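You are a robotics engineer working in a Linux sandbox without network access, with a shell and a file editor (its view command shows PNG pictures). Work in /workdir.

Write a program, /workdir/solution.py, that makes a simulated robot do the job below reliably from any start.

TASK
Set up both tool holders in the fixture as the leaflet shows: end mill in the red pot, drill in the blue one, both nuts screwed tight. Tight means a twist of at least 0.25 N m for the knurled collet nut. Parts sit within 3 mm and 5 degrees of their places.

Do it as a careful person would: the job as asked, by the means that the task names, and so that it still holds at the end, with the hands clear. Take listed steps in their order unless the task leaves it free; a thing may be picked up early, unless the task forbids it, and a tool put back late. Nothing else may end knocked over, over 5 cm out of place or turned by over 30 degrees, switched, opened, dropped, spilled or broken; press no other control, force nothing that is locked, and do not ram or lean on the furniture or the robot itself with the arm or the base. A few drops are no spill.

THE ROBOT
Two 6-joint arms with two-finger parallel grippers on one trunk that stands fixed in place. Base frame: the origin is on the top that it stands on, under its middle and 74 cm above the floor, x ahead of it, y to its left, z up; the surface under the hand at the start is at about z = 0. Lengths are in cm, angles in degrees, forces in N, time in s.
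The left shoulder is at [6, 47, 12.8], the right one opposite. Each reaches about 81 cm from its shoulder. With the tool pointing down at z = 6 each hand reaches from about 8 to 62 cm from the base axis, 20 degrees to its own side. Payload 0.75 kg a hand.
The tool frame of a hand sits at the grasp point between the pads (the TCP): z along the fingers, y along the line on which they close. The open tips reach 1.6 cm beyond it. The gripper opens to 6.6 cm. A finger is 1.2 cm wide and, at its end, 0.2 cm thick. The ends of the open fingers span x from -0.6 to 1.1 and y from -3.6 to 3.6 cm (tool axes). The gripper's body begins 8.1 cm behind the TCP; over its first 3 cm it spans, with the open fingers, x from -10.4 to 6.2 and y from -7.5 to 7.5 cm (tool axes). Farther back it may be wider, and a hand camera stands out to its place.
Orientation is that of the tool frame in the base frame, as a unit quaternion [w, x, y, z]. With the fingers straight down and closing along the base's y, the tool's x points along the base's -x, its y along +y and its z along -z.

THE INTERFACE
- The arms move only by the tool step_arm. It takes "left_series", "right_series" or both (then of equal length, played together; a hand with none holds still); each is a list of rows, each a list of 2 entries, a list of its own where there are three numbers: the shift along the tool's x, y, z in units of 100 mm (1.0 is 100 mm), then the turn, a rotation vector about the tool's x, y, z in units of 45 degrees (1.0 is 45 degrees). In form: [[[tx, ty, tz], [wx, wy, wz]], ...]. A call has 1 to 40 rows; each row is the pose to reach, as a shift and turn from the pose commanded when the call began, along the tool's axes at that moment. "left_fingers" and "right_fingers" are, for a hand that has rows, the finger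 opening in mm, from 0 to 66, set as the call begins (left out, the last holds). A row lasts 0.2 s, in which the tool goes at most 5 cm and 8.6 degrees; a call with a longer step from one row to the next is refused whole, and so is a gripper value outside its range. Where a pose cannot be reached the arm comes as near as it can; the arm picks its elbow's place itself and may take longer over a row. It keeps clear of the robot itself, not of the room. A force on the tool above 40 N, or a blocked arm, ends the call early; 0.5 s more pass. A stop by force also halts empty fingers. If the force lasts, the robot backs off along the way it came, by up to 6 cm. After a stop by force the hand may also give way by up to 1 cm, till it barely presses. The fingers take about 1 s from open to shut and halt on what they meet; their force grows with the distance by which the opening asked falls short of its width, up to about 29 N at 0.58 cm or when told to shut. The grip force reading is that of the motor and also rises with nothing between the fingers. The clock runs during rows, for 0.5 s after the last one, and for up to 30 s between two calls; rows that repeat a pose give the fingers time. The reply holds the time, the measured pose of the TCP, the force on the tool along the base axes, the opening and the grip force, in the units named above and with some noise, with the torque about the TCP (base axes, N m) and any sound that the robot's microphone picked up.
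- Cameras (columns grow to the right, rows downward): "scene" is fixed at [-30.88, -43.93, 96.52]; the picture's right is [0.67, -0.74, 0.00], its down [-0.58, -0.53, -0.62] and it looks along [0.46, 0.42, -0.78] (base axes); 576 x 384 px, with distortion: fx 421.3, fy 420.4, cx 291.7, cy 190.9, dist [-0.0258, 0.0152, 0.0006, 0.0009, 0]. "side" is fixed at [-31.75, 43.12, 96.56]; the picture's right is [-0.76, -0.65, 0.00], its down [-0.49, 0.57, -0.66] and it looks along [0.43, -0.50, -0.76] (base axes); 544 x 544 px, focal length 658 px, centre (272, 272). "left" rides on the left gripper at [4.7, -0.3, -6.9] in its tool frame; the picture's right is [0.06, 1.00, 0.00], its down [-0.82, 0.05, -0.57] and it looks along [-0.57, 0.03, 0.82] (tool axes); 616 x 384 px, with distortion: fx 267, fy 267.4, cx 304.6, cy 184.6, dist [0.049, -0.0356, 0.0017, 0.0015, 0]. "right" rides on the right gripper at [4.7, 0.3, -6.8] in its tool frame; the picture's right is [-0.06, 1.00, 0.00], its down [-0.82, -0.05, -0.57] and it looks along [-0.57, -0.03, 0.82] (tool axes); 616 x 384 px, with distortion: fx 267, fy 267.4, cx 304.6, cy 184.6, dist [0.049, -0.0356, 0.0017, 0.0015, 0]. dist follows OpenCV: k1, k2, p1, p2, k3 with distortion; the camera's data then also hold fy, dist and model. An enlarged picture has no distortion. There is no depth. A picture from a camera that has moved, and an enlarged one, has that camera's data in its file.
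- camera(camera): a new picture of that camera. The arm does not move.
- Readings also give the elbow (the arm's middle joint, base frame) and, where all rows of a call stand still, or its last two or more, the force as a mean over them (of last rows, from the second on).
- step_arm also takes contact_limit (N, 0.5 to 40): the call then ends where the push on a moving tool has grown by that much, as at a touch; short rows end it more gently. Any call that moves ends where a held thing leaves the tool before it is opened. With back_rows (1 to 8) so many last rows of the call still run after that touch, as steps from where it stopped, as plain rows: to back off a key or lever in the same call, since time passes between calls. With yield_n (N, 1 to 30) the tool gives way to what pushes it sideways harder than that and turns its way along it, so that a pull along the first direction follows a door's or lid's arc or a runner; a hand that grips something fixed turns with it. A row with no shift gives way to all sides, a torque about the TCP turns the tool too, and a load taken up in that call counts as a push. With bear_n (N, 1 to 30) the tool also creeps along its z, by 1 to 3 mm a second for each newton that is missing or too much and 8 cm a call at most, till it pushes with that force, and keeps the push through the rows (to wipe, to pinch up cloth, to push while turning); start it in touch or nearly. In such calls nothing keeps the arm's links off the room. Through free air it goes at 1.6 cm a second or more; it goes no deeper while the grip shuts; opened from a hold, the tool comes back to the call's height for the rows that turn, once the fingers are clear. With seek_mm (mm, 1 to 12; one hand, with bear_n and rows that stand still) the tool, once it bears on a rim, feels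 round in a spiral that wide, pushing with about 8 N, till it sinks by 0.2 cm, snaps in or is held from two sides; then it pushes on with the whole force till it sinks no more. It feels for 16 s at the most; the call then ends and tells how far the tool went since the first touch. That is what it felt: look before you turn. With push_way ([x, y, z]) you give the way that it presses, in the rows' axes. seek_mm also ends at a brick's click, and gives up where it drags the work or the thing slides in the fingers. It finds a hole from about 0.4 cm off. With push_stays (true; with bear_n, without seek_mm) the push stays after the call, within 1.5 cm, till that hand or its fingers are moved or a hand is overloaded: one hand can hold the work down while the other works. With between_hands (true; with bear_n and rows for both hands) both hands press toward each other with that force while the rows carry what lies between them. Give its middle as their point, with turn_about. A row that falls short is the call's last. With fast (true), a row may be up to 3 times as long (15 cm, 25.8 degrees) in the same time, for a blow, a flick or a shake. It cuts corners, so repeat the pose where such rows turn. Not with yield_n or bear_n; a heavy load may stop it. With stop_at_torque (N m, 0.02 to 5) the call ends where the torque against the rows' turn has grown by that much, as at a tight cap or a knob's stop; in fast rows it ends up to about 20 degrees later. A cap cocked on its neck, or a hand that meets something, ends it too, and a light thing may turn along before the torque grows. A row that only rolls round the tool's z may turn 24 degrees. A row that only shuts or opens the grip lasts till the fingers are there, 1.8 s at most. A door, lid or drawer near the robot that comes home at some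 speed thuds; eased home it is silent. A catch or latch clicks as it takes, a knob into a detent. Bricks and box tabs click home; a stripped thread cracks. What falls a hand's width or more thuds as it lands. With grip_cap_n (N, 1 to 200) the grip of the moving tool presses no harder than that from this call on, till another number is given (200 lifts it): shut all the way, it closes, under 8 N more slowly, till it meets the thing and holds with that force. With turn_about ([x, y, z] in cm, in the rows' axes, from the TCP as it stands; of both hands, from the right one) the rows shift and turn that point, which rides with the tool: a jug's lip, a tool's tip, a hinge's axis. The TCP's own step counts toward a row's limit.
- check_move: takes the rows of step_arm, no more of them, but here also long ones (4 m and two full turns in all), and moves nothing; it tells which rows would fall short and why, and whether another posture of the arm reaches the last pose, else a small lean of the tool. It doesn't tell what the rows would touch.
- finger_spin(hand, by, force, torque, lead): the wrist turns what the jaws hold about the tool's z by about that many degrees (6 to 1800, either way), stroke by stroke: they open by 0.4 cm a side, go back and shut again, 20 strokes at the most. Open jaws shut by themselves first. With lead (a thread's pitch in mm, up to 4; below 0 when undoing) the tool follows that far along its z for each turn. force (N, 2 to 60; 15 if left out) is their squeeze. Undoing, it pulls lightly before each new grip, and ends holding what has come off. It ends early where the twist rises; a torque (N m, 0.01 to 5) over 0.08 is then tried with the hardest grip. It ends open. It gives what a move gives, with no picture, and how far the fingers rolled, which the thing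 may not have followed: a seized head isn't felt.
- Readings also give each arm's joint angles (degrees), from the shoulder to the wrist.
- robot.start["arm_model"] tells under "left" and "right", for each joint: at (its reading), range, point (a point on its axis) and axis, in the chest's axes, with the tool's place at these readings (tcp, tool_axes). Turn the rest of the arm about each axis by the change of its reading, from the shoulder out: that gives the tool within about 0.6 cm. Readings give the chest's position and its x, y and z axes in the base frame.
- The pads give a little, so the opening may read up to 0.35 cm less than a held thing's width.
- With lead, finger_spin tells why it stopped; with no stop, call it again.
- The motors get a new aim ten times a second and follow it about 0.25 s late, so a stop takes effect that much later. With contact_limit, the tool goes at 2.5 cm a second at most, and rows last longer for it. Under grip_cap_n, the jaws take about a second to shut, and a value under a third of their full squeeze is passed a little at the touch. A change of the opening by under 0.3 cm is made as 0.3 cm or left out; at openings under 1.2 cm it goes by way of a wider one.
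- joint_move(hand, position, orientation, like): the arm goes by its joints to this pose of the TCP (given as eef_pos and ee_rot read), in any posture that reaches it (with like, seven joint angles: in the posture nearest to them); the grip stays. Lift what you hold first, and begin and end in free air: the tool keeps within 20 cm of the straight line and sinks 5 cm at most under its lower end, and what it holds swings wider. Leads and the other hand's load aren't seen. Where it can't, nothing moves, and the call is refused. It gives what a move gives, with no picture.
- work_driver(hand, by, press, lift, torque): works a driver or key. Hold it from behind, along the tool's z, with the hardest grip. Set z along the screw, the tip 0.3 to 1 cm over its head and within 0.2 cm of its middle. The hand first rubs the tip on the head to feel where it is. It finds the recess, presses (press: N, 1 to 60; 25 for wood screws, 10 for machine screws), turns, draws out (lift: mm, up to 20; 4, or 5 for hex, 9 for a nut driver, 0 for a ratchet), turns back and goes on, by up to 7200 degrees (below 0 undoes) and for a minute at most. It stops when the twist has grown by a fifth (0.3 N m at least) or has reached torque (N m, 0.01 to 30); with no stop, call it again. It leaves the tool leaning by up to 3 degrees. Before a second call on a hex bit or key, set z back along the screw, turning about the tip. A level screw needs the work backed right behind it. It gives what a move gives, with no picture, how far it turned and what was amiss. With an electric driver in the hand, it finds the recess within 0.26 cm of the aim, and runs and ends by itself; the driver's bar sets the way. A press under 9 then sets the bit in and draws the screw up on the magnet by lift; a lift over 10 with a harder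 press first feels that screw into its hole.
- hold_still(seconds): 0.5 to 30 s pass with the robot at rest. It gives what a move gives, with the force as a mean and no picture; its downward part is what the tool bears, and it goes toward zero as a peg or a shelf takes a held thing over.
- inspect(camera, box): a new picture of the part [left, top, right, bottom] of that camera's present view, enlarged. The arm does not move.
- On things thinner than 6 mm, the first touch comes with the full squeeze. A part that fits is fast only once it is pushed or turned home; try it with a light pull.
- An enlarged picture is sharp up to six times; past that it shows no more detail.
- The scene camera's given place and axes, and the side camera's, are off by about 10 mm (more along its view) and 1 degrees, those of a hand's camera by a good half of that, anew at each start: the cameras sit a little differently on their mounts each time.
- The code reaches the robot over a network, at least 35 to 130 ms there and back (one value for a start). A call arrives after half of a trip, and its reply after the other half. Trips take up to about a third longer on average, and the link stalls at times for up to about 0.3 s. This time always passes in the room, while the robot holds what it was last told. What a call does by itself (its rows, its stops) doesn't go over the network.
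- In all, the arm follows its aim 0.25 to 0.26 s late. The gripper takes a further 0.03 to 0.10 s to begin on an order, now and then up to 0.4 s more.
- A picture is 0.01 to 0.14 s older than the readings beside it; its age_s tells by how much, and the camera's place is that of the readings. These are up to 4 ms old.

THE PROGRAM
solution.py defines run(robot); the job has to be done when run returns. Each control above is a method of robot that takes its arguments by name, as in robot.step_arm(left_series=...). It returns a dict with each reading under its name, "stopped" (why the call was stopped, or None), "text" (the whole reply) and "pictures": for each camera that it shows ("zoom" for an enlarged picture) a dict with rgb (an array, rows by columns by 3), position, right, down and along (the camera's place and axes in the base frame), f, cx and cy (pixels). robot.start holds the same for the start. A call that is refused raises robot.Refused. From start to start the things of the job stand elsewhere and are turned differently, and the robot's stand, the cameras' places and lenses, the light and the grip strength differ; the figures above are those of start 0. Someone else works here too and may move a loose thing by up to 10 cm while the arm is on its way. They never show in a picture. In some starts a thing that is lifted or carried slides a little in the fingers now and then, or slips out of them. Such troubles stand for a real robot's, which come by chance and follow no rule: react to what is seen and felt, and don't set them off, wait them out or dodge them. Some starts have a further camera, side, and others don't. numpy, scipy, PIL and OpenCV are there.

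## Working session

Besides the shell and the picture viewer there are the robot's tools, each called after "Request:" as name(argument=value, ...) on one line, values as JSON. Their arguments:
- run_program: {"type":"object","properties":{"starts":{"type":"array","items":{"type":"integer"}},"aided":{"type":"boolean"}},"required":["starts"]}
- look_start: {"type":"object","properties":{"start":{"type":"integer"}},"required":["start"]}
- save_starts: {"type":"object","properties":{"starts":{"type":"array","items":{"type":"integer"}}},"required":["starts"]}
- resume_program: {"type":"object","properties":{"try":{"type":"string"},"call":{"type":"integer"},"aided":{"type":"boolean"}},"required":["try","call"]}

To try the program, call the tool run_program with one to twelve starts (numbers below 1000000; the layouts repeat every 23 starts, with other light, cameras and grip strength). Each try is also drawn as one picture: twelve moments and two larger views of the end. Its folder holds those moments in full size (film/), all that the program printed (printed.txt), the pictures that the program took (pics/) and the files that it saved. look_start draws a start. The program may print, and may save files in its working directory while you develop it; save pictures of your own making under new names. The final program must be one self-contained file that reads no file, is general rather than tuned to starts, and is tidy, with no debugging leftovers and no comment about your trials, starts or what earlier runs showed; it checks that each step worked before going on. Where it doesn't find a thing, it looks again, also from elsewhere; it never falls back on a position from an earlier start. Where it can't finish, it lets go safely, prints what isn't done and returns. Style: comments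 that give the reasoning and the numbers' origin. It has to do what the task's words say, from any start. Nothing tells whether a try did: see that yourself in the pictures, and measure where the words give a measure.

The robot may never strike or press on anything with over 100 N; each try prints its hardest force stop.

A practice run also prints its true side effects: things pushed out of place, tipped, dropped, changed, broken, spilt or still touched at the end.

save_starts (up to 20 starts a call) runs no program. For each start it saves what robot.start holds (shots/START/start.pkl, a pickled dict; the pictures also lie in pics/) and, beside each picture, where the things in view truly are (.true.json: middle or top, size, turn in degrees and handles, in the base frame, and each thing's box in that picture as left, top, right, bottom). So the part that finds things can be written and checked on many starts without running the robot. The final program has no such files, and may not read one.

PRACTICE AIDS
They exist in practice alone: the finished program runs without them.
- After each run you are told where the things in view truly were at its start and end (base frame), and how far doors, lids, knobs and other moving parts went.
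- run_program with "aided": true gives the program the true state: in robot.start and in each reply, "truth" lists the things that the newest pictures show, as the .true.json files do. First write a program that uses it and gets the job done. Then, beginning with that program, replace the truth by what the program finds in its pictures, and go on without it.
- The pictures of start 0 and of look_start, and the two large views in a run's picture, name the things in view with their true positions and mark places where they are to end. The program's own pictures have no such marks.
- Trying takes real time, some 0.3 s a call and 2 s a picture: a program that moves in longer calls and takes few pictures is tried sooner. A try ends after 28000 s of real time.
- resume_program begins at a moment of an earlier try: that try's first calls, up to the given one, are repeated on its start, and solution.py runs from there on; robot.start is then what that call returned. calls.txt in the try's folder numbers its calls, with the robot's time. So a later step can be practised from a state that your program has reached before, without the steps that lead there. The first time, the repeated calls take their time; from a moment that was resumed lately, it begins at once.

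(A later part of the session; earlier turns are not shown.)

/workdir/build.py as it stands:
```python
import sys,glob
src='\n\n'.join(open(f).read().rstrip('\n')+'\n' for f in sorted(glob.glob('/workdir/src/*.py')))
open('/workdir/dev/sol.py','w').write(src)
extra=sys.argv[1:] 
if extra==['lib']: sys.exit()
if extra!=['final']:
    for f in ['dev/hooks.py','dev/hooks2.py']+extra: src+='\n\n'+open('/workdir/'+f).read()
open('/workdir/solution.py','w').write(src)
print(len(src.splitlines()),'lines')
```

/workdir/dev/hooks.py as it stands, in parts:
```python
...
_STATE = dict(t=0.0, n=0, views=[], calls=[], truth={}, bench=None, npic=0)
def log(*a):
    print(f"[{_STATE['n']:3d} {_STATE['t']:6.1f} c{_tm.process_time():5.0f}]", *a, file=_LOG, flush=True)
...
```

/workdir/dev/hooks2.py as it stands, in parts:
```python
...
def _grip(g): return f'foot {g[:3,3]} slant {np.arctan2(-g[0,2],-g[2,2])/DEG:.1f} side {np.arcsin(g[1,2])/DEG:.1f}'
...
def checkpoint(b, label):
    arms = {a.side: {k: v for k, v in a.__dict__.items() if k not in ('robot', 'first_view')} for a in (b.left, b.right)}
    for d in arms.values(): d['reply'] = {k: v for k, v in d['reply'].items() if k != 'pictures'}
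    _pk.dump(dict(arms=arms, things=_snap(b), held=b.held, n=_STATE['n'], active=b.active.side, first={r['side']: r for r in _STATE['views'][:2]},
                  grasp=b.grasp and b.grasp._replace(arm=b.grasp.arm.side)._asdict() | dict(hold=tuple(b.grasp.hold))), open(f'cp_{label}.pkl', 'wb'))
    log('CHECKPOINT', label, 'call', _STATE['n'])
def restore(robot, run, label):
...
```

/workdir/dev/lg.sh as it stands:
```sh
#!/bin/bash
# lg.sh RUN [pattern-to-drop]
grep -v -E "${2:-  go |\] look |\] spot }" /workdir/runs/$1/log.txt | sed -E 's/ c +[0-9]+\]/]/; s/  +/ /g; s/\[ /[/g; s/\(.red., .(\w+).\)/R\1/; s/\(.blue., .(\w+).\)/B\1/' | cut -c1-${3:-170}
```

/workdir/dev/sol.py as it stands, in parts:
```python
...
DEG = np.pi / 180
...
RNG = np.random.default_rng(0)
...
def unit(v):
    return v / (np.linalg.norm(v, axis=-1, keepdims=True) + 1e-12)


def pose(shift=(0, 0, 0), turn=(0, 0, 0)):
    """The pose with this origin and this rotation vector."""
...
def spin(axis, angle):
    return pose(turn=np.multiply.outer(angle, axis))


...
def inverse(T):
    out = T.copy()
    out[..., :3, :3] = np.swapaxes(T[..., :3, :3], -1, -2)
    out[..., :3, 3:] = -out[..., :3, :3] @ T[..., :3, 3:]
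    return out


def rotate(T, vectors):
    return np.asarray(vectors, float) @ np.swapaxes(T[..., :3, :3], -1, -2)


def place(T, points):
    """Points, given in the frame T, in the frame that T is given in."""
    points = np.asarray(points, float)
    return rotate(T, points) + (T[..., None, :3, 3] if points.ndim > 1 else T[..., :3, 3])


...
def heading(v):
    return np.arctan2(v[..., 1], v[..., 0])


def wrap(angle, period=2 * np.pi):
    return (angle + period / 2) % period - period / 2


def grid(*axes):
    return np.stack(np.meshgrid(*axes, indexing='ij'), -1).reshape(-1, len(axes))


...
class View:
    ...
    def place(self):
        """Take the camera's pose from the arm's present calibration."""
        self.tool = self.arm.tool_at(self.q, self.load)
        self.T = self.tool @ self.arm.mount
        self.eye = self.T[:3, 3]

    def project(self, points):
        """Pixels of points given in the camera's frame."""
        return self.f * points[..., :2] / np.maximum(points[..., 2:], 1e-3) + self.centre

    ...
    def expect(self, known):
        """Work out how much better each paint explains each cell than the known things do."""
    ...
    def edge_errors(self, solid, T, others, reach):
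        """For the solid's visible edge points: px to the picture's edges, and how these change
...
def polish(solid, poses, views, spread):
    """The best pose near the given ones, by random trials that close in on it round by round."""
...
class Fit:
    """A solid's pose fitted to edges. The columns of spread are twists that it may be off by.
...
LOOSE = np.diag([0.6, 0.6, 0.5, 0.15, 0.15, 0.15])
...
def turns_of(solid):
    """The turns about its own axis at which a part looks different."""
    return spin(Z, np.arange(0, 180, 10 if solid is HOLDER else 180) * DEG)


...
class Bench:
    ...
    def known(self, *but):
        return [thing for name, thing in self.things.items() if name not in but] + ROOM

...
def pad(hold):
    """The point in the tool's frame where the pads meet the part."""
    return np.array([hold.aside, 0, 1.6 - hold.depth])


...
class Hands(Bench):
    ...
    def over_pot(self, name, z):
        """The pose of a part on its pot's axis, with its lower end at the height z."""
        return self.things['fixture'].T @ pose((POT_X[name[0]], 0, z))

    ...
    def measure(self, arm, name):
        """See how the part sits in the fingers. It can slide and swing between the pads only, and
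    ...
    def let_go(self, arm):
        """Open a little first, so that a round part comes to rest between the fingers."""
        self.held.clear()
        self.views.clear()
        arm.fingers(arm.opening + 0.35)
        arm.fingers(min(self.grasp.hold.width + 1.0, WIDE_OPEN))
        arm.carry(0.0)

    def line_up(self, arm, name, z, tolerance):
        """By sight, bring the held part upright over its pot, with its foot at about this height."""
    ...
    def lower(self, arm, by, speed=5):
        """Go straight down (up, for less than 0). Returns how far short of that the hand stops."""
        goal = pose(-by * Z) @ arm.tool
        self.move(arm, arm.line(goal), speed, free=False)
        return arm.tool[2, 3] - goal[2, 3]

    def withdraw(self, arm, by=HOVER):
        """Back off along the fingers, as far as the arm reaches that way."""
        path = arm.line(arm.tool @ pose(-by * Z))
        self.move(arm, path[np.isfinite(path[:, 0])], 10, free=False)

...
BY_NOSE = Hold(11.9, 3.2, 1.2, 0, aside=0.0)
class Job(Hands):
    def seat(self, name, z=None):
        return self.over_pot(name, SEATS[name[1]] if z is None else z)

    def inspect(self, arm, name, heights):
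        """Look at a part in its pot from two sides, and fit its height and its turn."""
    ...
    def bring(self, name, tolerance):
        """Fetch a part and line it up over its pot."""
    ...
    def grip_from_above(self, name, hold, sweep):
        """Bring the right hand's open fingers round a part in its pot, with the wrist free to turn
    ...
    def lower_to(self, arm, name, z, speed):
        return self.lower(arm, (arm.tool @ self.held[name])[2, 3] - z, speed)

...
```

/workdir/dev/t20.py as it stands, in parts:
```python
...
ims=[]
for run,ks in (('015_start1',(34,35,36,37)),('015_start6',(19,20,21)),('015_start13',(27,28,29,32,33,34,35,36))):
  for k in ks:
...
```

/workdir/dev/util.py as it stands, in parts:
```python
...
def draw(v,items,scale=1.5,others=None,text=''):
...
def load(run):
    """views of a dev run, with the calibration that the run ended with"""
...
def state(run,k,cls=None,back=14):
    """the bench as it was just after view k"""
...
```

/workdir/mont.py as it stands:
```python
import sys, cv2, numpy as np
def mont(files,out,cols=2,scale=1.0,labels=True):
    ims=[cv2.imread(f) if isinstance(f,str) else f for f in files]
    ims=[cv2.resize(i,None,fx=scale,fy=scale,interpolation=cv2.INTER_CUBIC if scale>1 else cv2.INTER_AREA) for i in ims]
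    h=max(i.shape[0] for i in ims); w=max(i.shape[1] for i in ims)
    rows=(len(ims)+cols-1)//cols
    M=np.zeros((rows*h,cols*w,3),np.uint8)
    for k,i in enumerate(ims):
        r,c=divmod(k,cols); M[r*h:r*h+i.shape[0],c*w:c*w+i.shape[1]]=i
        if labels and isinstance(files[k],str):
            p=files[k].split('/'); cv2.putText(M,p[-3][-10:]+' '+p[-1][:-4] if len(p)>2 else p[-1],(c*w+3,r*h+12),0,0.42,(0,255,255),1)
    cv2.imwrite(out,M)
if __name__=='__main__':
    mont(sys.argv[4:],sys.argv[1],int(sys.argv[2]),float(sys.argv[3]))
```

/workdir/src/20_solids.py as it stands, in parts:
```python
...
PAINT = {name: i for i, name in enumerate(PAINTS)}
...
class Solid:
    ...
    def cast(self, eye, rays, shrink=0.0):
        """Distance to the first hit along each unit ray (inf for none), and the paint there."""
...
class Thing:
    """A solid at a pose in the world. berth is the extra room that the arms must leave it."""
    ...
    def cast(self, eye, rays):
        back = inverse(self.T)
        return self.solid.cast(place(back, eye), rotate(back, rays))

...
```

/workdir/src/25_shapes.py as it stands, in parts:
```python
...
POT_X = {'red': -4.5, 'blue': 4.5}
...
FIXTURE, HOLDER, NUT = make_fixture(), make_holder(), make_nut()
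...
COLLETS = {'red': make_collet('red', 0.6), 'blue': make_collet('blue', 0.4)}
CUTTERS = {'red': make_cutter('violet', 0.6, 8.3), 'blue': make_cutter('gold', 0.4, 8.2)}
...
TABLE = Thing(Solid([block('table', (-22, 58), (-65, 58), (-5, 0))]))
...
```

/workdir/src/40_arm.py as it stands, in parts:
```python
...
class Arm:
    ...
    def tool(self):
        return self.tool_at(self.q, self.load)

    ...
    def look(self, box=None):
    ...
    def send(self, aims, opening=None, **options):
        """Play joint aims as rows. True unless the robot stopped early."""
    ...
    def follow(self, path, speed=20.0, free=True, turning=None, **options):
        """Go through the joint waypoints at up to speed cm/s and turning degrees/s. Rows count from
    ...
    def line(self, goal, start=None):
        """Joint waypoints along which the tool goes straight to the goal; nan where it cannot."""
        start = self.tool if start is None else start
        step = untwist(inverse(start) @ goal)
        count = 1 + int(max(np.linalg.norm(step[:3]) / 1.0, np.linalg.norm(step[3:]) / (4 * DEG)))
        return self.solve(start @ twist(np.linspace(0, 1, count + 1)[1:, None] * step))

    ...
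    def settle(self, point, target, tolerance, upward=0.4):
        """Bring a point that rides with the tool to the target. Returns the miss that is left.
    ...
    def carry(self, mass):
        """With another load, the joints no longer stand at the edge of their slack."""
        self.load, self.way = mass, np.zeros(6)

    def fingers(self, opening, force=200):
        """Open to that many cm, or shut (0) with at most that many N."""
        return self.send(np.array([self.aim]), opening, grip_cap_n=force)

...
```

```bash
cd /workdir/dev && cat > x_turn.py <<'E'
def TH(b,n):
    b.look(b.right); p=b.seat(n)[:2,3]
    tr=[t for t in _STATE['views'][-1]['truth'] if 'holder' in t['name']]; fx=[t for t in _STATE['views'][-1]['truth'] if 'fixture' in t['name']][0]
    t=min(tr,key=lambda t:np.linalg.norm(np.array(t['centre'][:2])-p))
    return t['centre'][2]<8.8, f"{t['centre']} yaw {wrap(t['yaw']-fx['yaw'],180):.0f} tilt {t['tilt']} fix {fx['centre'][:2]} {fx['yaw']}"
def roll(a,deg,speed,**k):
    return a.follow([a.q+np.eye(6)[5]*deg*DEG],20,free=False,turning=speed,**k)
def perch(b,n):
    a=b.right; b.things[n].T=b.seat(n); b.grip_from_above(n,BY_NOSE,160*DEG); a.fingers(0); a.carry(.45); b.lower(a,-1.5)
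    roll(a,RNG.uniform(25,155),37); a.follow(a.line(pose(np.r_[RNG.uniform(-.2,.2,2),-.55])@a.tool),3,free=False); b.let_go(a); b.withdraw(a,6)
def turn_trials(robot):
    b=restore(robot,'015_start13','turn'); a=b.right; n=('blue','holder')
    for v in range(8):
        ok,s=TH(b,n)
        if ok: perch(b,n); ok,s=TH(b,n)
        log('TRIAL',v,'before',s); t0=_STATE['t']
        b.things[n].T=b.seat(n,2.78); b.grip_from_above(n,BY_NOSE,190*DEG)
        if v%2==0:
            roll(a,80,37); a.fingers(0,10); a.fingers(4.2); roll(a,-80,37); a.settle(pad(BY_NOSE),b.seat(n,2.78+BY_NOSE.height)[:3,3],.07,.1)
        a.fingers(0,15); z=a.tool[2,3]
        a.follow([a.q+np.eye(6)[1]*1.0*DEG],4,free=False)
        for k in range(4):
            done=a.send(a.aim+np.outer(np.r_[1:11,10]*4.8*DEG,np.eye(6)[5]),stop_at_torque=.15)
            log('TRIAL  seg',done,a.tool[:3,3]-b.seat(n,z)[:3,3],a.opening,a.reply['right_moment'],a.reply['right_ft_force'])
            if not done or a.tool[2,3]<z-.65: break
        b.let_go(a)
        b.withdraw(a,6); log('TRIAL',v,'after',TH(b,n),round(_STATE['t']-t0))
def cutter_trials(robot):
    b=restore(robot,'015_start13','cutter'); n=('blue','cutter'); b.look(b.right)
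    log('TRIAL',[(t['name'],t['centre']) for t in _STATE['views'][-1]['truth'] if 'collet' in t['name'] or 'holder' in t['name']])
    a=b.bring(n,.15)
    for off in [(0,0),(0,0),(.1,0),(0,.1),(-.1,0),(0,-.1),(.2,0),(0,.2),(-.2,0),(0,-.2),(0,0),(0,0)]:
        b.lower_to(a,n,16.4,2); b.measure(a,n); c=b.over_pot(n,16.4)[:3,3]
        a.settle(b.held[n][:3,3],c+(*off,0),.05,.05); f0=(a.tool@b.held[n])[:3,3]-c
        short=b.lower_to(a,n,15.0,2); f1=(a.tool@b.held[n])[:3,3]-c; F=a.reply['right_ft_force']
        b.measure(a,n); log('TRIAL',off,f0,f1,'short',round(short,2),F,b.things[n].T[:3,3]-c,_grip(b.held[n]))
        b.lower_to(a,n,17.6,3); b.line_up(a,n,17.6,.15)
    b.lower_to(a,n,16.4,2); b.line_up(a,n,16.4,.05); b.lower_to(a,n,12.6,2); b.let_go(a); b.withdraw(a,5); b.inspect(a,n,(9.5,17))
    checkpoint(b,'nut')
@wrap_run
def run(robot):
    (turn_trials if robot.start['time']<250 else cutter_trials)(robot)
E
cd .. && python3 build.py dev/x_turn.py; grep CHECK runs/015_start13/log.txt; dev/lg.sh 015_start13 | grep -E "inspect|array" | tail -5
```

```text
2055 lines
[ 78  190.8 c   35] CHECKPOINT turn call 78
[157  364.2 c   56] CHECKPOINT collet call 157
[206  458.3 c   67] CHECKPOINT cutter call 206
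[186 422.3] [(array([13. , -8.6, 14.3]), 0, 161.0)]
[206 458.3] inspect Rcollet [-0. -0.1 12.62] tilt 1.6 yaw 0.9 0.55 321
[206 458.3] [(array([13. , 0.4, 14.3]), 0, -35.0)]
 attempt(b,getattr(b,'load_'+part),(c,part)); b.inspect(b.right,(c,part),rng); log(truth_of({'collet':c+' collet','cutter':'ill','nut':'nut'}[part]))
 File "solution.py", line 1773, in inspect
```

Request:
resume_program(try="015_start13", call=78, aided=true)

```text
start 13: the program ran to its end; ended at 416 s after 154 calls; force stops 0; side effects: none; picture: runs/017_start13/film.png
truly, at the start (base frame, cm): tightening fixture middle [13.0, -4.1, 5.0], turned -90.0 degrees; tool holder middle [-5.0, 19.6, 2.3], turned -5.0 degrees; red collet middle [13.1, -20.1, 2.5], turned -95.0 degrees; end mill middle [26.1, -21.2, 4.9], turned -95.0 degrees; tool holder middle [19.2, 12.4, 2.1], turned 2.0 degrees; blue collet middle [10.1, -33.0, 1.7], turned -173.0 degrees; twist drill middle [25.5, -28.1, 4.9], turned -95.0 degrees; knurled collet nut middle [19.7, -20.6, 3.3], turned -95.0 degrees; knurled collet nut middle [19.1, -27.6, 3.3], turned -95.0 degrees; collet board middle [19.0, -24.1, 1.2], turned -95.0 degrees; tool set leaflet middle [43.0, -7.8, 13.3], turned -93.0 degrees; taper stand middle [17.6, 20.6, 4.3], turned -79.0 degrees
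truly, at the end (base frame, cm): tightening fixture middle [13.0, -4.1, 5.0], turned -90.0 degrees; tool holder middle [12.8, -8.6, 9.2], turned 84.0 degrees; red collet middle [13.1, -20.1, 2.5], turned -95.0 degrees; end mill middle [26.1, -21.2, 4.9], turned -95.0 degrees; tool holder middle [12.9, 0.5, 9.3], turned 39.0 degrees; blue collet middle [10.1, -33.0, 1.7], turned -173.0 degrees; twist drill middle [25.5, -28.1, 4.9], turned -95.0 degrees; knurled collet nut middle [19.7, -20.6, 3.3], turned -95.0 degrees; knurled collet nut middle [19.1, -27.6, 3.3], turned -95.0 degrees; collet board middle [19.0, -24.1, 1.2], turned -95.0 degrees; tool set leaflet middle [43.0, -7.8, 13.3], turned -93.0 degrees; taper stand middle [17.6, 20.6, 4.3], turned -79.0 degrees
```

Request:
resume_program(try="015_start13", call=206, aided=true)

```text
start 13: the program ran to its end; ended at 527 s after 51 calls; force stops 0; side effects: twist drill is still touched; picture: runs/018_start13/film.png
truly, at the start (base frame, cm): tightening fixture middle [13.0, -4.1, 5.0], turned -90.0 degrees; tool holder middle [-5.0, 19.6, 2.3], turned -5.0 degrees; red collet middle [13.1, -20.1, 2.5], turned -95.0 degrees; end mill middle [26.1, -21.2, 4.9], turned -95.0 degrees; tool holder middle [19.2, 12.4, 2.1], turned 2.0 degrees; blue collet middle [10.1, -33.0, 1.7], turned -173.0 degrees; twist drill middle [25.5, -28.1, 4.9], turned -95.0 degrees; knurled collet nut middle [19.7, -20.6, 3.3], turned -95.0 degrees; knurled collet nut middle [19.1, -27.6, 3.3], turned -95.0 degrees; collet board middle [19.0, -24.1, 1.2], turned -95.0 degrees; tool set leaflet middle [43.0, -7.8, 13.3], turned -93.0 degrees; taper stand middle [17.6, 20.6, 4.3], turned -79.0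 degrees
truly, at the end (base frame, cm): tightening fixture middle [13.0, -4.1, 5.0], turned -90.0 degrees; tool holder middle [13.0, -8.6, 8.4], turned 90.0 degrees; red collet middle [13.0, 0.4, 14.3], turned -34.0 degrees; end mill middle [26.1, -21.2, 4.9], turned -95.0 degrees; tool holder middle [13.0, 0.4, 8.4], turned 90.0 degrees; blue collet middle [13.0, -8.6, 14.3], turned 161.0 degrees; twist drill middle [13.0, -6.9, 21.6], turned -52.0 degrees; knurled collet nut middle [19.7, -20.7, 3.3], turned -95.0 degrees; knurled collet nut middle [19.1, -27.6, 3.3], turned -95.0 degrees; collet board middle [19.0, -24.1, 1.2], turned -95.0 degrees; tool set leaflet middle [43.0, -7.8, 13.3], turned -93.0 degrees; taper stand middle [17.6, 20.6, 4.3], turned -79.0 degrees
                         ~~~~~~~~~^^^^^^^^^^^^^^
  File "solution.py", line 1707, in line_up
    raise Stuck(f'the {describe(name)} cannot be lined up')
<run_path>.Stuck: the drill cannot be lined up
```

```bash
cd /workdir; grep -E "TRIAL|!!|Trace|Error|Stuck" runs/017_start13/log.txt | cut -c19-160 | sed 's/the commanded pose.*//'; grep -E "TRIAL|!!|Trace|Error|Stuck|inspect" runs/018_start13/log.txt | cut -c19-260| sed -E 's/  +/ /g'
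```

```text
] TRIAL 0 before [13.1, -8.7, 9.3] yaw -25 tilt 0 fix [13.0, -4.1] -90.0
] TRIAL  seg True [-0.15  0.09 -0.25] 3.18 [-0.06, 0.06, 0.1] [0.0, -3.6, 6.5]
] TRIAL  seg True [-0.08  0.12 -0.48] 2.96 [0.33, 0.11, 0.07] [-1.1, -7.6, 0.1]
] TRIAL  seg True [-0.21  0.14 -0.48] 2.96 [-0.17, 0.22, 0.1] [-0.4, 1.8, 8.6]
] !! step_arm stopped in row 11 (right hand): the torque grew by the amount asked; 
] TRIAL  seg False [-0.25  0.12 -0.61] 2.98 [0.01, 0.02, 0.03] [0.9, 0.8, 1.6]
] TRIAL 0 after (False, '[12.8, -8.6, 9.2] yaw -6 tilt 4 fix [13.0, -4.1] -90.0') 45
] TRIAL 1 before [12.8, -8.6, 9.2] yaw -6 tilt 4 fix [13.0, -4.1] -90.0
] !! step_arm stopped in row 4 (right hand): the torque grew by the amount asked; 
] TRIAL  seg False [ 0.08  0.05 -0.45] 3.06 [-0.22, 0.06, -0.07] [0.8, 0.7, 0.0]
] TRIAL 1 after (False, '[12.8, -8.5, 9.2] yaw -6 tilt 5 fix [13.0, -4.1] -90.0') 20
] TRIAL 2 before [12.8, -8.5, 9.2] yaw -6 tilt 5 fix [13.0, -4.1] -90.0
] !! step_arm stopped in row 6 (right hand): the torque grew by the amount asked; 
] TRIAL  seg False [ 0.24 -0.04 -0.26] 2.96 [-0.13, 0.0, -0.06] [-0.6, -3.9, -2.1]
] TRIAL 2 after (False, '[12.8, -8.5, 9.2] yaw -5 tilt 5 fix [13.0, -4.1] -90.0') 29
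] TRIAL 3 before [12.8, -8.5, 9.2] yaw -5 tilt 5 fix [13.0, -4.1] -90.0
] !! step_arm stopped in row 4 (right hand): the torque grew by the amount asked; 
] TRIAL  seg False [ 0.08  0.1  -0.22] 3.08 [-0.16, 0.03, -0.1] [0.9, 1.1, 0.2]
] TRIAL 3 after (False, '[12.8, -8.5, 9.2] yaw -5 tilt 4 fix [13.0, -4.1] -90.0') 20
] TRIAL 4 before [12.8, -8.5, 9.2] yaw -5 tilt 4 fix [13.0, -4.1] -90.0
] !! step_arm stopped in row 4 (right hand): the torque grew by the amount asked; 
] TRIAL  seg False [-0.03  0.06 -0.16] 3.1 [-0.18, 0.08, -0.12] [0.8, 1.3, 1.3]
] TRIAL 4 after (False, '[12.8, -8.5, 9.2] yaw -5 tilt 4 fix [13.0, -4.1] -90.0') 25
] TRIAL 5 before [12.8, -8.5, 9.2] yaw -5 tilt 4 fix [13.0, -4.1] -90.0
] !! step_arm stopped in row 5 (right hand): the torque grew by the amount asked; 
] TRIAL  seg False [ 0.28 -0.01 -0.49] 2.96 [-0.14, 0.05, -0.14] [1.0, 1.5, 0.6]
] TRIAL 5 after (False, '[12.8, -8.5, 9.2] yaw -5 tilt 5 fix [13.0, -4.1] -90.0') 15
] TRIAL 6 before [12.8, -8.5, 9.2] yaw -5 tilt 5 fix [13.0, -4.1] -90.0
] !! step_arm stopped in row 6 (right hand): the torque grew by the amount asked; 
] TRIAL  seg False [ 0.38 -0.09 -0.22] 2.9 [0.03, 0.03, -0.01] [0.3, -0.3, 1.3]
] TRIAL 6 after (False, '[12.8, -8.5, 9.2] yaw -6 tilt 4 fix [13.0, -4.1] -90.0') 46
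] TRIAL 7 before [12.8, -8.5, 9.2] yaw -6 tilt 4 fix [13.0, -4.1] -90.0
] !! step_arm stopped in row 4 (right hand): the torque grew by the amount asked; 
] TRIAL  seg False [ 0.04  0.02 -0.57] 3.08 [-0.1, 0.1, -0.11] [1.2, 1.4, -1.1]
] TRIAL 7 after (False, '[12.8, -8.6, 9.2] yaw -6 tilt 4 fix [13.0, -4.1] -90.0') 25
] TRIAL [('tool holder', [13.0, -8.6, 8.4]), ('red collet', [13.0, 0.4, 14.3]), ('tool holder', [13.0, 0.4, 8.4]), ('blue collet', [13.0, -8.6, 14.3]), ('knurled collet nut', [19.7, -20.7, 3.3]), ('knurled collet nut', [19.1, -27.6, 3.3]), ('
] TRIAL (0, 0) [ 0.03 0.01 -0.09] [-0. -0.01 -1.45] short -0.05 [1.6, 12.3, 3.8] [ 0.1 0.54 -0.55] foot [-0.39 -0.01 5.54] slant -14.9 side 0.1
] TRIAL (0, 0) [-0.02 -1.5 -0.72] [ 0.01 -1.46 -0.75] short 0.67 [3.2, 12.8, 8.7] [-0.14 -1.45 -0.69] foot [ 1.13 -0.19 6.85] slant -15.4 side 5.7
] TRIAL (0.1, 0) [0.24 1.27 0.35] [ 0.23 1.28 -0.43] short 1.01 [4.0, 15.6, 14.2] [ 0.16 1.21 -0.6 ] foot [-0.62 -0.57 6.46] slant -24.0 side 7.5
] Traceback (most recent call last):
the {describe(name)} cannot be lined up')
the drill cannot be lined up
```

```bash
cd /workdir/dev && cat > t19.py <<'E'
from util import *
ims=[]
for run,k in (('017_start13',4),('017_start13',6),('018_start13',-9),('018_start13',-8),('018_start13',-7),('018_start13',-6)):
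    b,R=load(run); k%=len(R['views']); h,_=state(run,k,Job,1); v=h.views[-1]; n=('blue','holder')
    if run<'018':
        o=h.known(n); v.expect([TABLE]+o); g,_=polish(HOLDER,h.seat(n,2.65)@spin(Z,np.array([-6*DEG])),[v],np.diag([.2,.2,.05,.08,.08,.01])); f=Fit(HOLDER,g,[v],o,LOOSE/3)
        T=inverse(h.seat(n,0))@f.T; print(place(T,8.2*Z),T[:3,2]/DEG,heading(T[:3,0])/DEG,f.support); items=[]
    else: items=[(CUTTERS['blue'],v.rec.get('after',v.rec['things'])['blue','cutter'])]; print(k,v.rec['n'])
    p=v.project(place(inverse(v.T),h.seat((n),10 if run<'018' else 17)[:3,3]))
    im=draw(v,items,2.5,text=str(k)); x,y=(p*2.5).astype(int); im=cv2.copyMakeBorder(im,200,200,200,200,0)
    ims.append(im[y+200-170:y+200+170,x+200-160:x+200+160])
cv2.imwrite('/workdir/v/a.png',np.vstack([np.hstack(ims[:3]),np.hstack(ims[3:])]))
E
python3 ../build.py lib; python3 t19.py; cd ..; dev/lg.sh 018_start13 "  go |\] spot |\] look |TRIAL" | sed -n 2,22p
```

```text
[-0.06 -0.25 10.86] [-3.07 -4.19 57.06] -5.621795594640962 0.7155555555555555
[-0.07 -0.38 10.77] [-2.89 -1.68 57.2 ] -3.3675008562571613 0.6680497925311203
16 243
17 245
18 247
19 250
[209 466.4] confirm True [25.81 -28.18 0.71] tilt 0.2 (0.8, 97, 0.08)
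[211 470.2] settle 0.12 miss [0.03 0.09 0.19] n 1
[212 471.4] fingers (0,) -> 0.66 30.0 z 7.25
[214 473.2] measure foot [0.5 0.1 6.87] slant 2.1 side -0.5 | [25.4 -28.46 3.3 ] tilt 2.0 (0.67, 118, 0.05) w 0.66
[216 478.3] measure foot [0.22 0.02 6.43] slant -1.1 side 0.4 | [13.28 -8.54 18.3 ] tilt 3.4 (0.84, 74, 0.07) w 0.66
[218 480.4] measure foot [0.24 0.03 6.42] slant -1.0 side 0.2 | [13.13 -8.57 17.71] tilt 0.2 (0.78, 91, 0.02) w 0.66
[218 480.4] settle 0.08 miss [0.06 -0.04 0.09] n 0
[219 483.5] lower 1.31 short 0.06 tcp [13.21 -8.38 22.87] F [1.7, 13.2, 4.1]
[220 483.5] measure foot [0.2 0.06 6.46] slant -1.4 side -0.6 | [13.08 -8.7 16.4 ] tilt 0.9 (0.5, 119, 0.02) w 0.66
[223 487.0] settle 0.03 miss [-0.03 -0.01 0.09] n 3
[224 489.2] lower 1.31 short -0.05 tcp [13.33 -8.37 21.41] F [1.6, 12.3, 3.8]
[225 489.2] measure foot [-0.39 -0.01 5.54] slant -14.9 side 0.1 | [13.29 -8.07 15.85] tilt 14.3 (0.62, 68, 0.04) w 0.66
[226 492.1] lower -1.75 short -0.34 tcp [13.32 -8.43 22.8 ] F [-2.0, -9.9, -6.6]
[227 492.1] measure foot [-0.47 -0.05 5.53] slant -15.5 side 0.4 | [13.36 -8.03 17.28] tilt 14.9 (0.55, 73, 0.09) w 0.64
[229 494.7] measure foot [0.66 -0.24 5.22] slant -9.2 side 2.6 | [13.13 -9.64 18.33] tilt 6.4 (0.62, 122, 0.01) w 0.64
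[231 497.0] measure foot [0.64 -0.29 5.86] slant -8.7 side 4.2 | [13.13 -8.82 16.93] tilt 2.0 (0.46, 124, 0.03) w 0.64
[233 499.0] measure foot [-0.26 -0.27 6.23] slant -24.0 side 5.3 | [13.19 -7.93 16.86] tilt 15.2 (0.74, 114, 0.15) w 0.64
[235 501.6] settle 0.12 miss [0.01 -0.12 -0.08] n 2
[236 503.8] lower 1.28 short -0.24 tcp [13.63 -7.88 22.35] F [2.4, 14.3, 4.4]
[237 503.8] measure foot [1.14 -0.34 6.93] slant -15.1 side 6.2 | [13.17 -10.11 15.68] tilt 6.0 (0.0, 0, 0.0) w 0.64
[237 503.8] settle 1.50 miss [0.02 1.5 0.72] n 0
```

View /workdir/v/a.png

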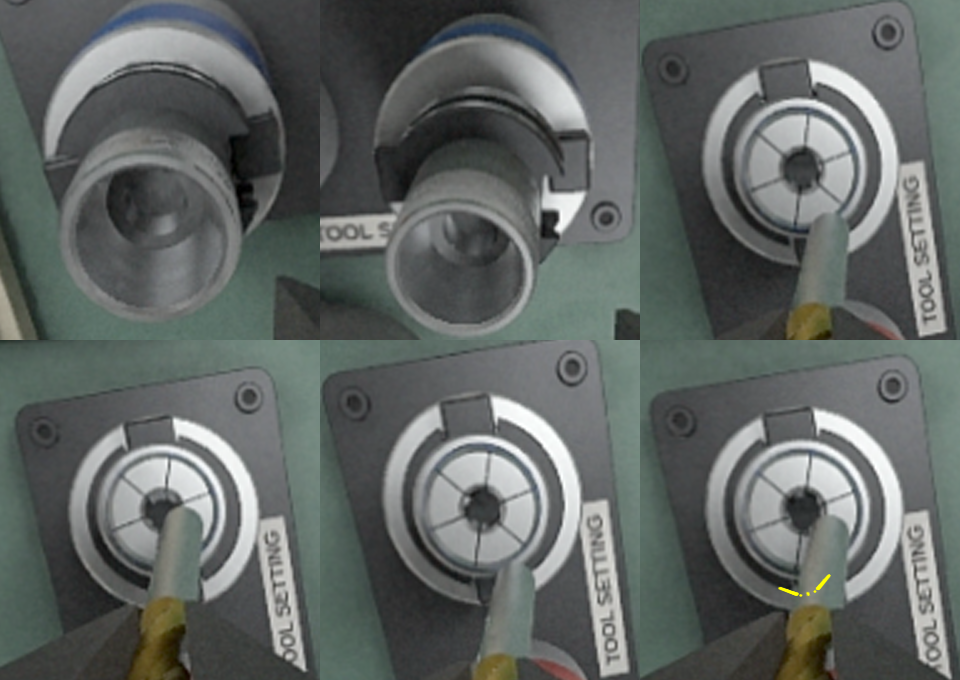

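```bash
cd /workdir/dev && cat > t19.py <<'E'
from util import *
ims=[]; run='018_start13'; b,R=load(run)
for k,r in enumerate(R['views']):
    if r['n'] not in (218,220,225): continue
    h,_=state(run,k,Job,1); v=h.views[-1]; n=('blue','holder')
    items=[(CUTTERS['blue'],v.rec['after']['blue','cutter']),(COLLETS['blue'],h.seat(('blue','collet')))]
    p=v.project(place(inverse(v.T),h.seat((n),17.3)[:3,3]))
    for it in (items,[]):
        im=draw(v,it,5,text=str(k)); x,y=(p*5).astype(int); im=cv2.copyMakeBorder(im,300,300,300,300,0)
        ims.append(im[y+300-200:y+300+200,x+300-160:x+300+160])
cv2.imwrite('/workdir/v/a.png',np.vstack([np.hstack(ims[::2]),np.hstack(ims[1::2])]))
E
python3 t19.py
```

```text
(no output)
```

View /workdir/v/a.png

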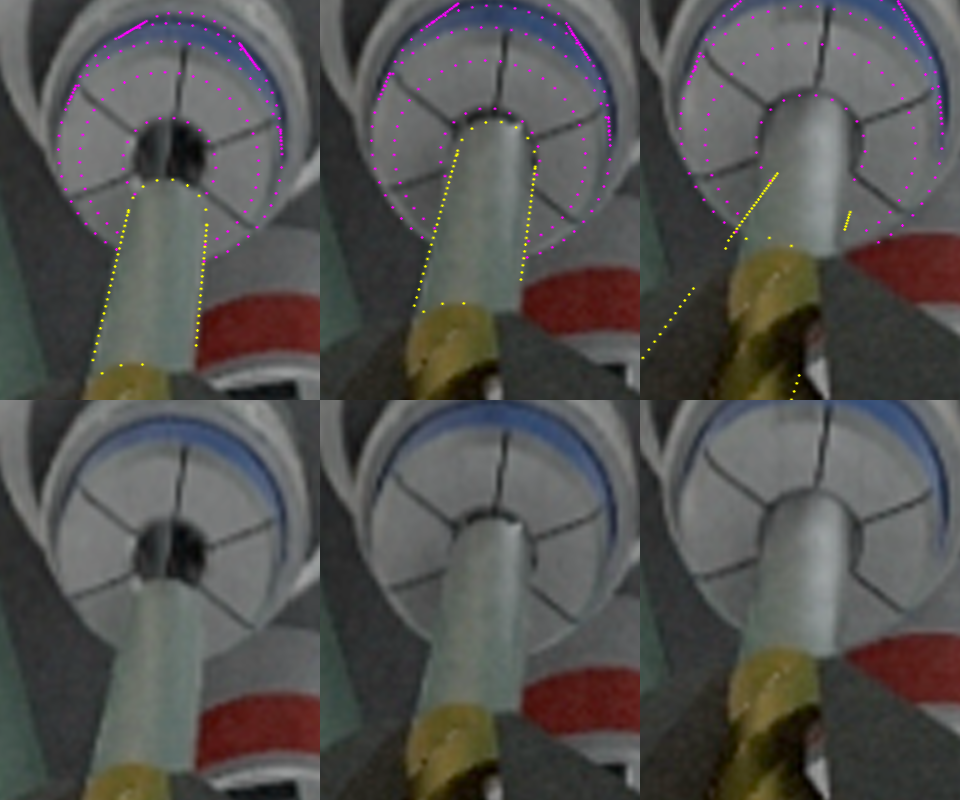

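```bash
cd /workdir/dev && cat > t18.py <<'E'
from util import *
def yaw_scores(v,T,others,yaws):
    E=[];C=[]
    c=place(inverse(v.T),place(T,8.2*Z)); uv=v.project(c); rad=int(v.f*2.9/c[2])
    px=grid(*[np.arange(-rad,rad+1,max(1,rad//20))]*2)+uv.round().astype(int); px=px[((px>=0)&(px<v.size)).all(1)]
    rays=rotate(v.T,unit(np.c_[(px-v.centre)/v.f,np.ones(len(px))])); L=np.log(v.smooth[px[:,1],px[:,0]].mean(1)+4)
    dep,pa=np.full(len(px),1e3),np.zeros(len(px),int)
    for t in others:
        d,p=t.cast(v.eye,rays); pa=np.where(d<dep,p,pa); dep=np.minimum(d,dep)
    M=[]
    for y in yaws:
        P=T@spin(Z,y); e,_=v.edge_errors(HOLDER,P,others,2); E.append(np.nansum(np.exp(-(e/.8)**2))-.35*len(e))
        d,p=Thing(HOLDER,P).cast(v.eye,rays); M.append(np.where(d<dep,p,pa)==PAINT['black'])
    M=np.array(M,float); ch=M.std(0)>0
    M=M[:,ch]; L=L[ch]; C=-(M-M.mean(1,keepdims=True))@(L-L.mean())/(M.std(1)*L.std()*ch.sum()+1e-9)
    return np.array(E),C
for run in ('015_start1','015_start6','015_start13','016_start13'):
    b,R=load(run)
    for k,r in enumerate(R['views']):
        if r['side']!='right' or 'things' not in r or not r.get('truth') or not (4.1<r['opening']<4.75): continue
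        h,_=state(run,k,Job,1); v=h.views[-1]
        if v.tool[2,3]<18 or v.tool[2,2]>-0.99 or v.tool[1,3]<-15: continue
        c=min(POT_X,key=lambda c:np.linalg.norm(h.seat((c,'holder'))[:2,3]-v.tool[:2,3])); n=(c,'holder')
        tr=[t for t in r['truth'] if 'holder' in t['name']]; t=min(tr,key=lambda t:np.linalg.norm(np.array(t['centre'][:2])-v.tool[:2,3]))
        fx=[t for t in r['truth'] if 'fixture' in t['name']][0]
        if t['centre'][2]<9: continue
        others=h.known(n); v.expect([TABLE]+others)
        sp=np.diag([.2,.2,.02,.02,.02,.1])
        g,_=polish(HOLDER,h.seat(n,2.78)@turns_of(HOLDER),[v],sp); f=Fit(HOLDER,g,[v],others,sp)
        y=lambda T:wrap(heading((inverse(h.seat(n))@T)[:3,0]),np.pi)/DEG
        yaws=np.arange(0,180,3)*DEG; E,C=yaw_scores(v,f.T,[h.things['fixture']],yaws)
        tru=wrap(t['yaw']-fx['yaw'],180); er=lambda s:round(wrap(y(f.T@spin(Z,yaws[s.argmax()]))-tru,180))
        mg=lambda s:round(s.max()-s[np.abs(wrap(yaws-yaws[s.argmax()],np.pi))>.25].max(),2)
        cam=round(wrap(heading(v.tool[:3,0])/DEG-t['yaw'],180))
        f2=Fit(HOLDER,f.T@spin(Z,yaws[(E/30+C).argmax()]),[v],others,sp,(3,2,2))
        print(run,k,'true',round(tru),'cam',cam,t['tilt'],'| fit',round(wrap(y(f.T)-tru,180)),'E',er(E),mg(E),'C',er(C),mg(C),'both',er(E/30+C),mg(E/30+C),'final',round(wrap(y(f2.T)-tru,180),1),round(f2.support,2))
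E
python3 t18.py
```

```text
015_start1 37 true -59 cam -41 0 | fit 85 E 1 8.57 C -83 0.12 both -89 0.01 final -89.8 0.64
015_start1 40 true -57 cam -43 0 | fit 48 E 0 11.6 C 45 0.08 both 0 0.08 final 0.5 0.69
015_start1 43 true -4 cam 84 5 | fit 1 E 1 1.76 C -2 0.37 both 1 0.5 final 0.7 0.72
015_start1 46 true -31 cam -68 0 | fit 19 E 19 5.26 C 4 0.31 both 1 0.05 final -1.1 0.75
015_start1 49 true -6 cam 87 4 | fit 2 E -4 2.52 C -10 0.18 both -4 0.24 final -2.8 0.69
015_start1 52 true -5 cam 87 4 | fit 1 E -2 0.81 C -8 0.19 both -2 0.38 final -2.6 0.66
015_start6 21 true -70 cam -40 0 | fit 84 E 0 11.02 C 60 0.22 both 0 0.18 final -0.8 0.76
015_start6 24 true -73 cam -36 0 | fit 6 E 6 0.14 C 0 0.14 both 6 0.25 final 6.8 0.63
015_start6 27 true -73 cam -36 0 | fit 8 E 8 1.55 C 65 0.0 both 8 0.22 final 8.0 0.67
015_start6 30 true 5 cam 75 4 | fit -9 E -36 2.81 C -90 0.0 both -36 0.1 final -35.7 0.52
015_start13 29 true -25 cam -65 0 | fit 13 E -2 5.15 C 10 0.19 both -2 0.08 final -1.3 0.76
015_start13 34 true -51 cam -39 0 | fit 36 E 0 12.37 C 27 0.09 both 0 0.31 final 0.1 0.79
015_start13 37 true -54 cam -36 0 | fit 39 E 0 7.86 C 33 0.05 both 0 0.04 final 0.9 0.73
016_start13 3 true -25 cam -65 0 | fit 15 E 6 3.56 C 12 0.23 both 6 0.5 final 4.2 0.73
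016_start13 7 true 71 cam 71 0 | fit 0 E 0 17.69 C 0 0.34 both 0 1.0 final -0.2 0.78
016_start13 8 true 71 cam 18 0 | fit -63 E 90 6.43 C -81 0.02 both 90 0.23 final 88.8 0.68
016_start13 9 true 54 cam -3 0 | fit 0 E 0 6.86 C -69 0.09 both 0 0.36 final 0.1 0.74
016_start13 10 true 54 cam -3 0 | fit 1 E 1 2.46 C -68 0.09 both 1 0.01 final 0.1 0.75
016_start13 11 true 54 cam 36 0 | fit -62 E 1 2.49 C -74 0.09 both -74 0.3 final -73.6 0.66
016_start13 12 true -61 cam 62 0 | fit 11 E 2 4.94 C 2 0.29 both 2 0.78 final 1.1 0.76
016_start13 13 true -61 cam 62 0 | fit 1 E 1 8.67 C 1 0.25 both 1 0.71 final 1.2 0.75
016_start13 14 true -61 cam -29 0 | fit -88 E -1 4.64 C 56 0.0 both -85 0.08 final -87.0 0.68
016_start13 18 true -28 cam 71 0 | fit 0 E 0 8.47 C 0 0.34 both 0 0.87 final 0.1 0.8
016_start13 19 true -28 cam -62 0 | fit 19 E 7 9.6 C 7 0.23 both 7 0.67 final 5.7 0.76
016_start13 20 true 55 cam 15 0 | fit 0 E 0 15.21 C 0 0.18 both 0 0.89 final -0.2 0.76
016_start13 21 true 55 cam 15 0 | fit 0 E 0 18.15 C -3 0.12 both 0 0.93 final -0.1 0.79
016_start13 22 true 55 cam 35 0 | fit -62 E 1 10.94 C -71 0.08 both 1 0.3 final 1.0 0.74
016_start13 26 true 75 cam 71 0 | fit 1 E 1 8.54 C 1 0.26 both 1 0.75 final 0.7 0.78
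016_start13 27 true 75 cam 14 0 | fit -85 E -1 0.04 C -37 0.04 both -85 0.08 final -84.7 0.67
016_start13 31 true 32 cam 71 0 | fit -11 E 1 2.05 C 67 0.09 both 1 0.25 final -0.0 0.78
016_start13 32 true 32 cam 58 0 | fit 1 E 1 8.2 C 4 0.09 both 1 0.64 final 0.8 0.77
016_start13 36 true 42 cam 72 0 | fit 0 E 0 13.14 C 0 0.17 both 0 0.8 final -0.1 0.78
016_start13 37 true 42 cam 48 0 | fit -43 E 2 6.09 C -49 0.03 both 2 0.2 final 1.1 0.73
```

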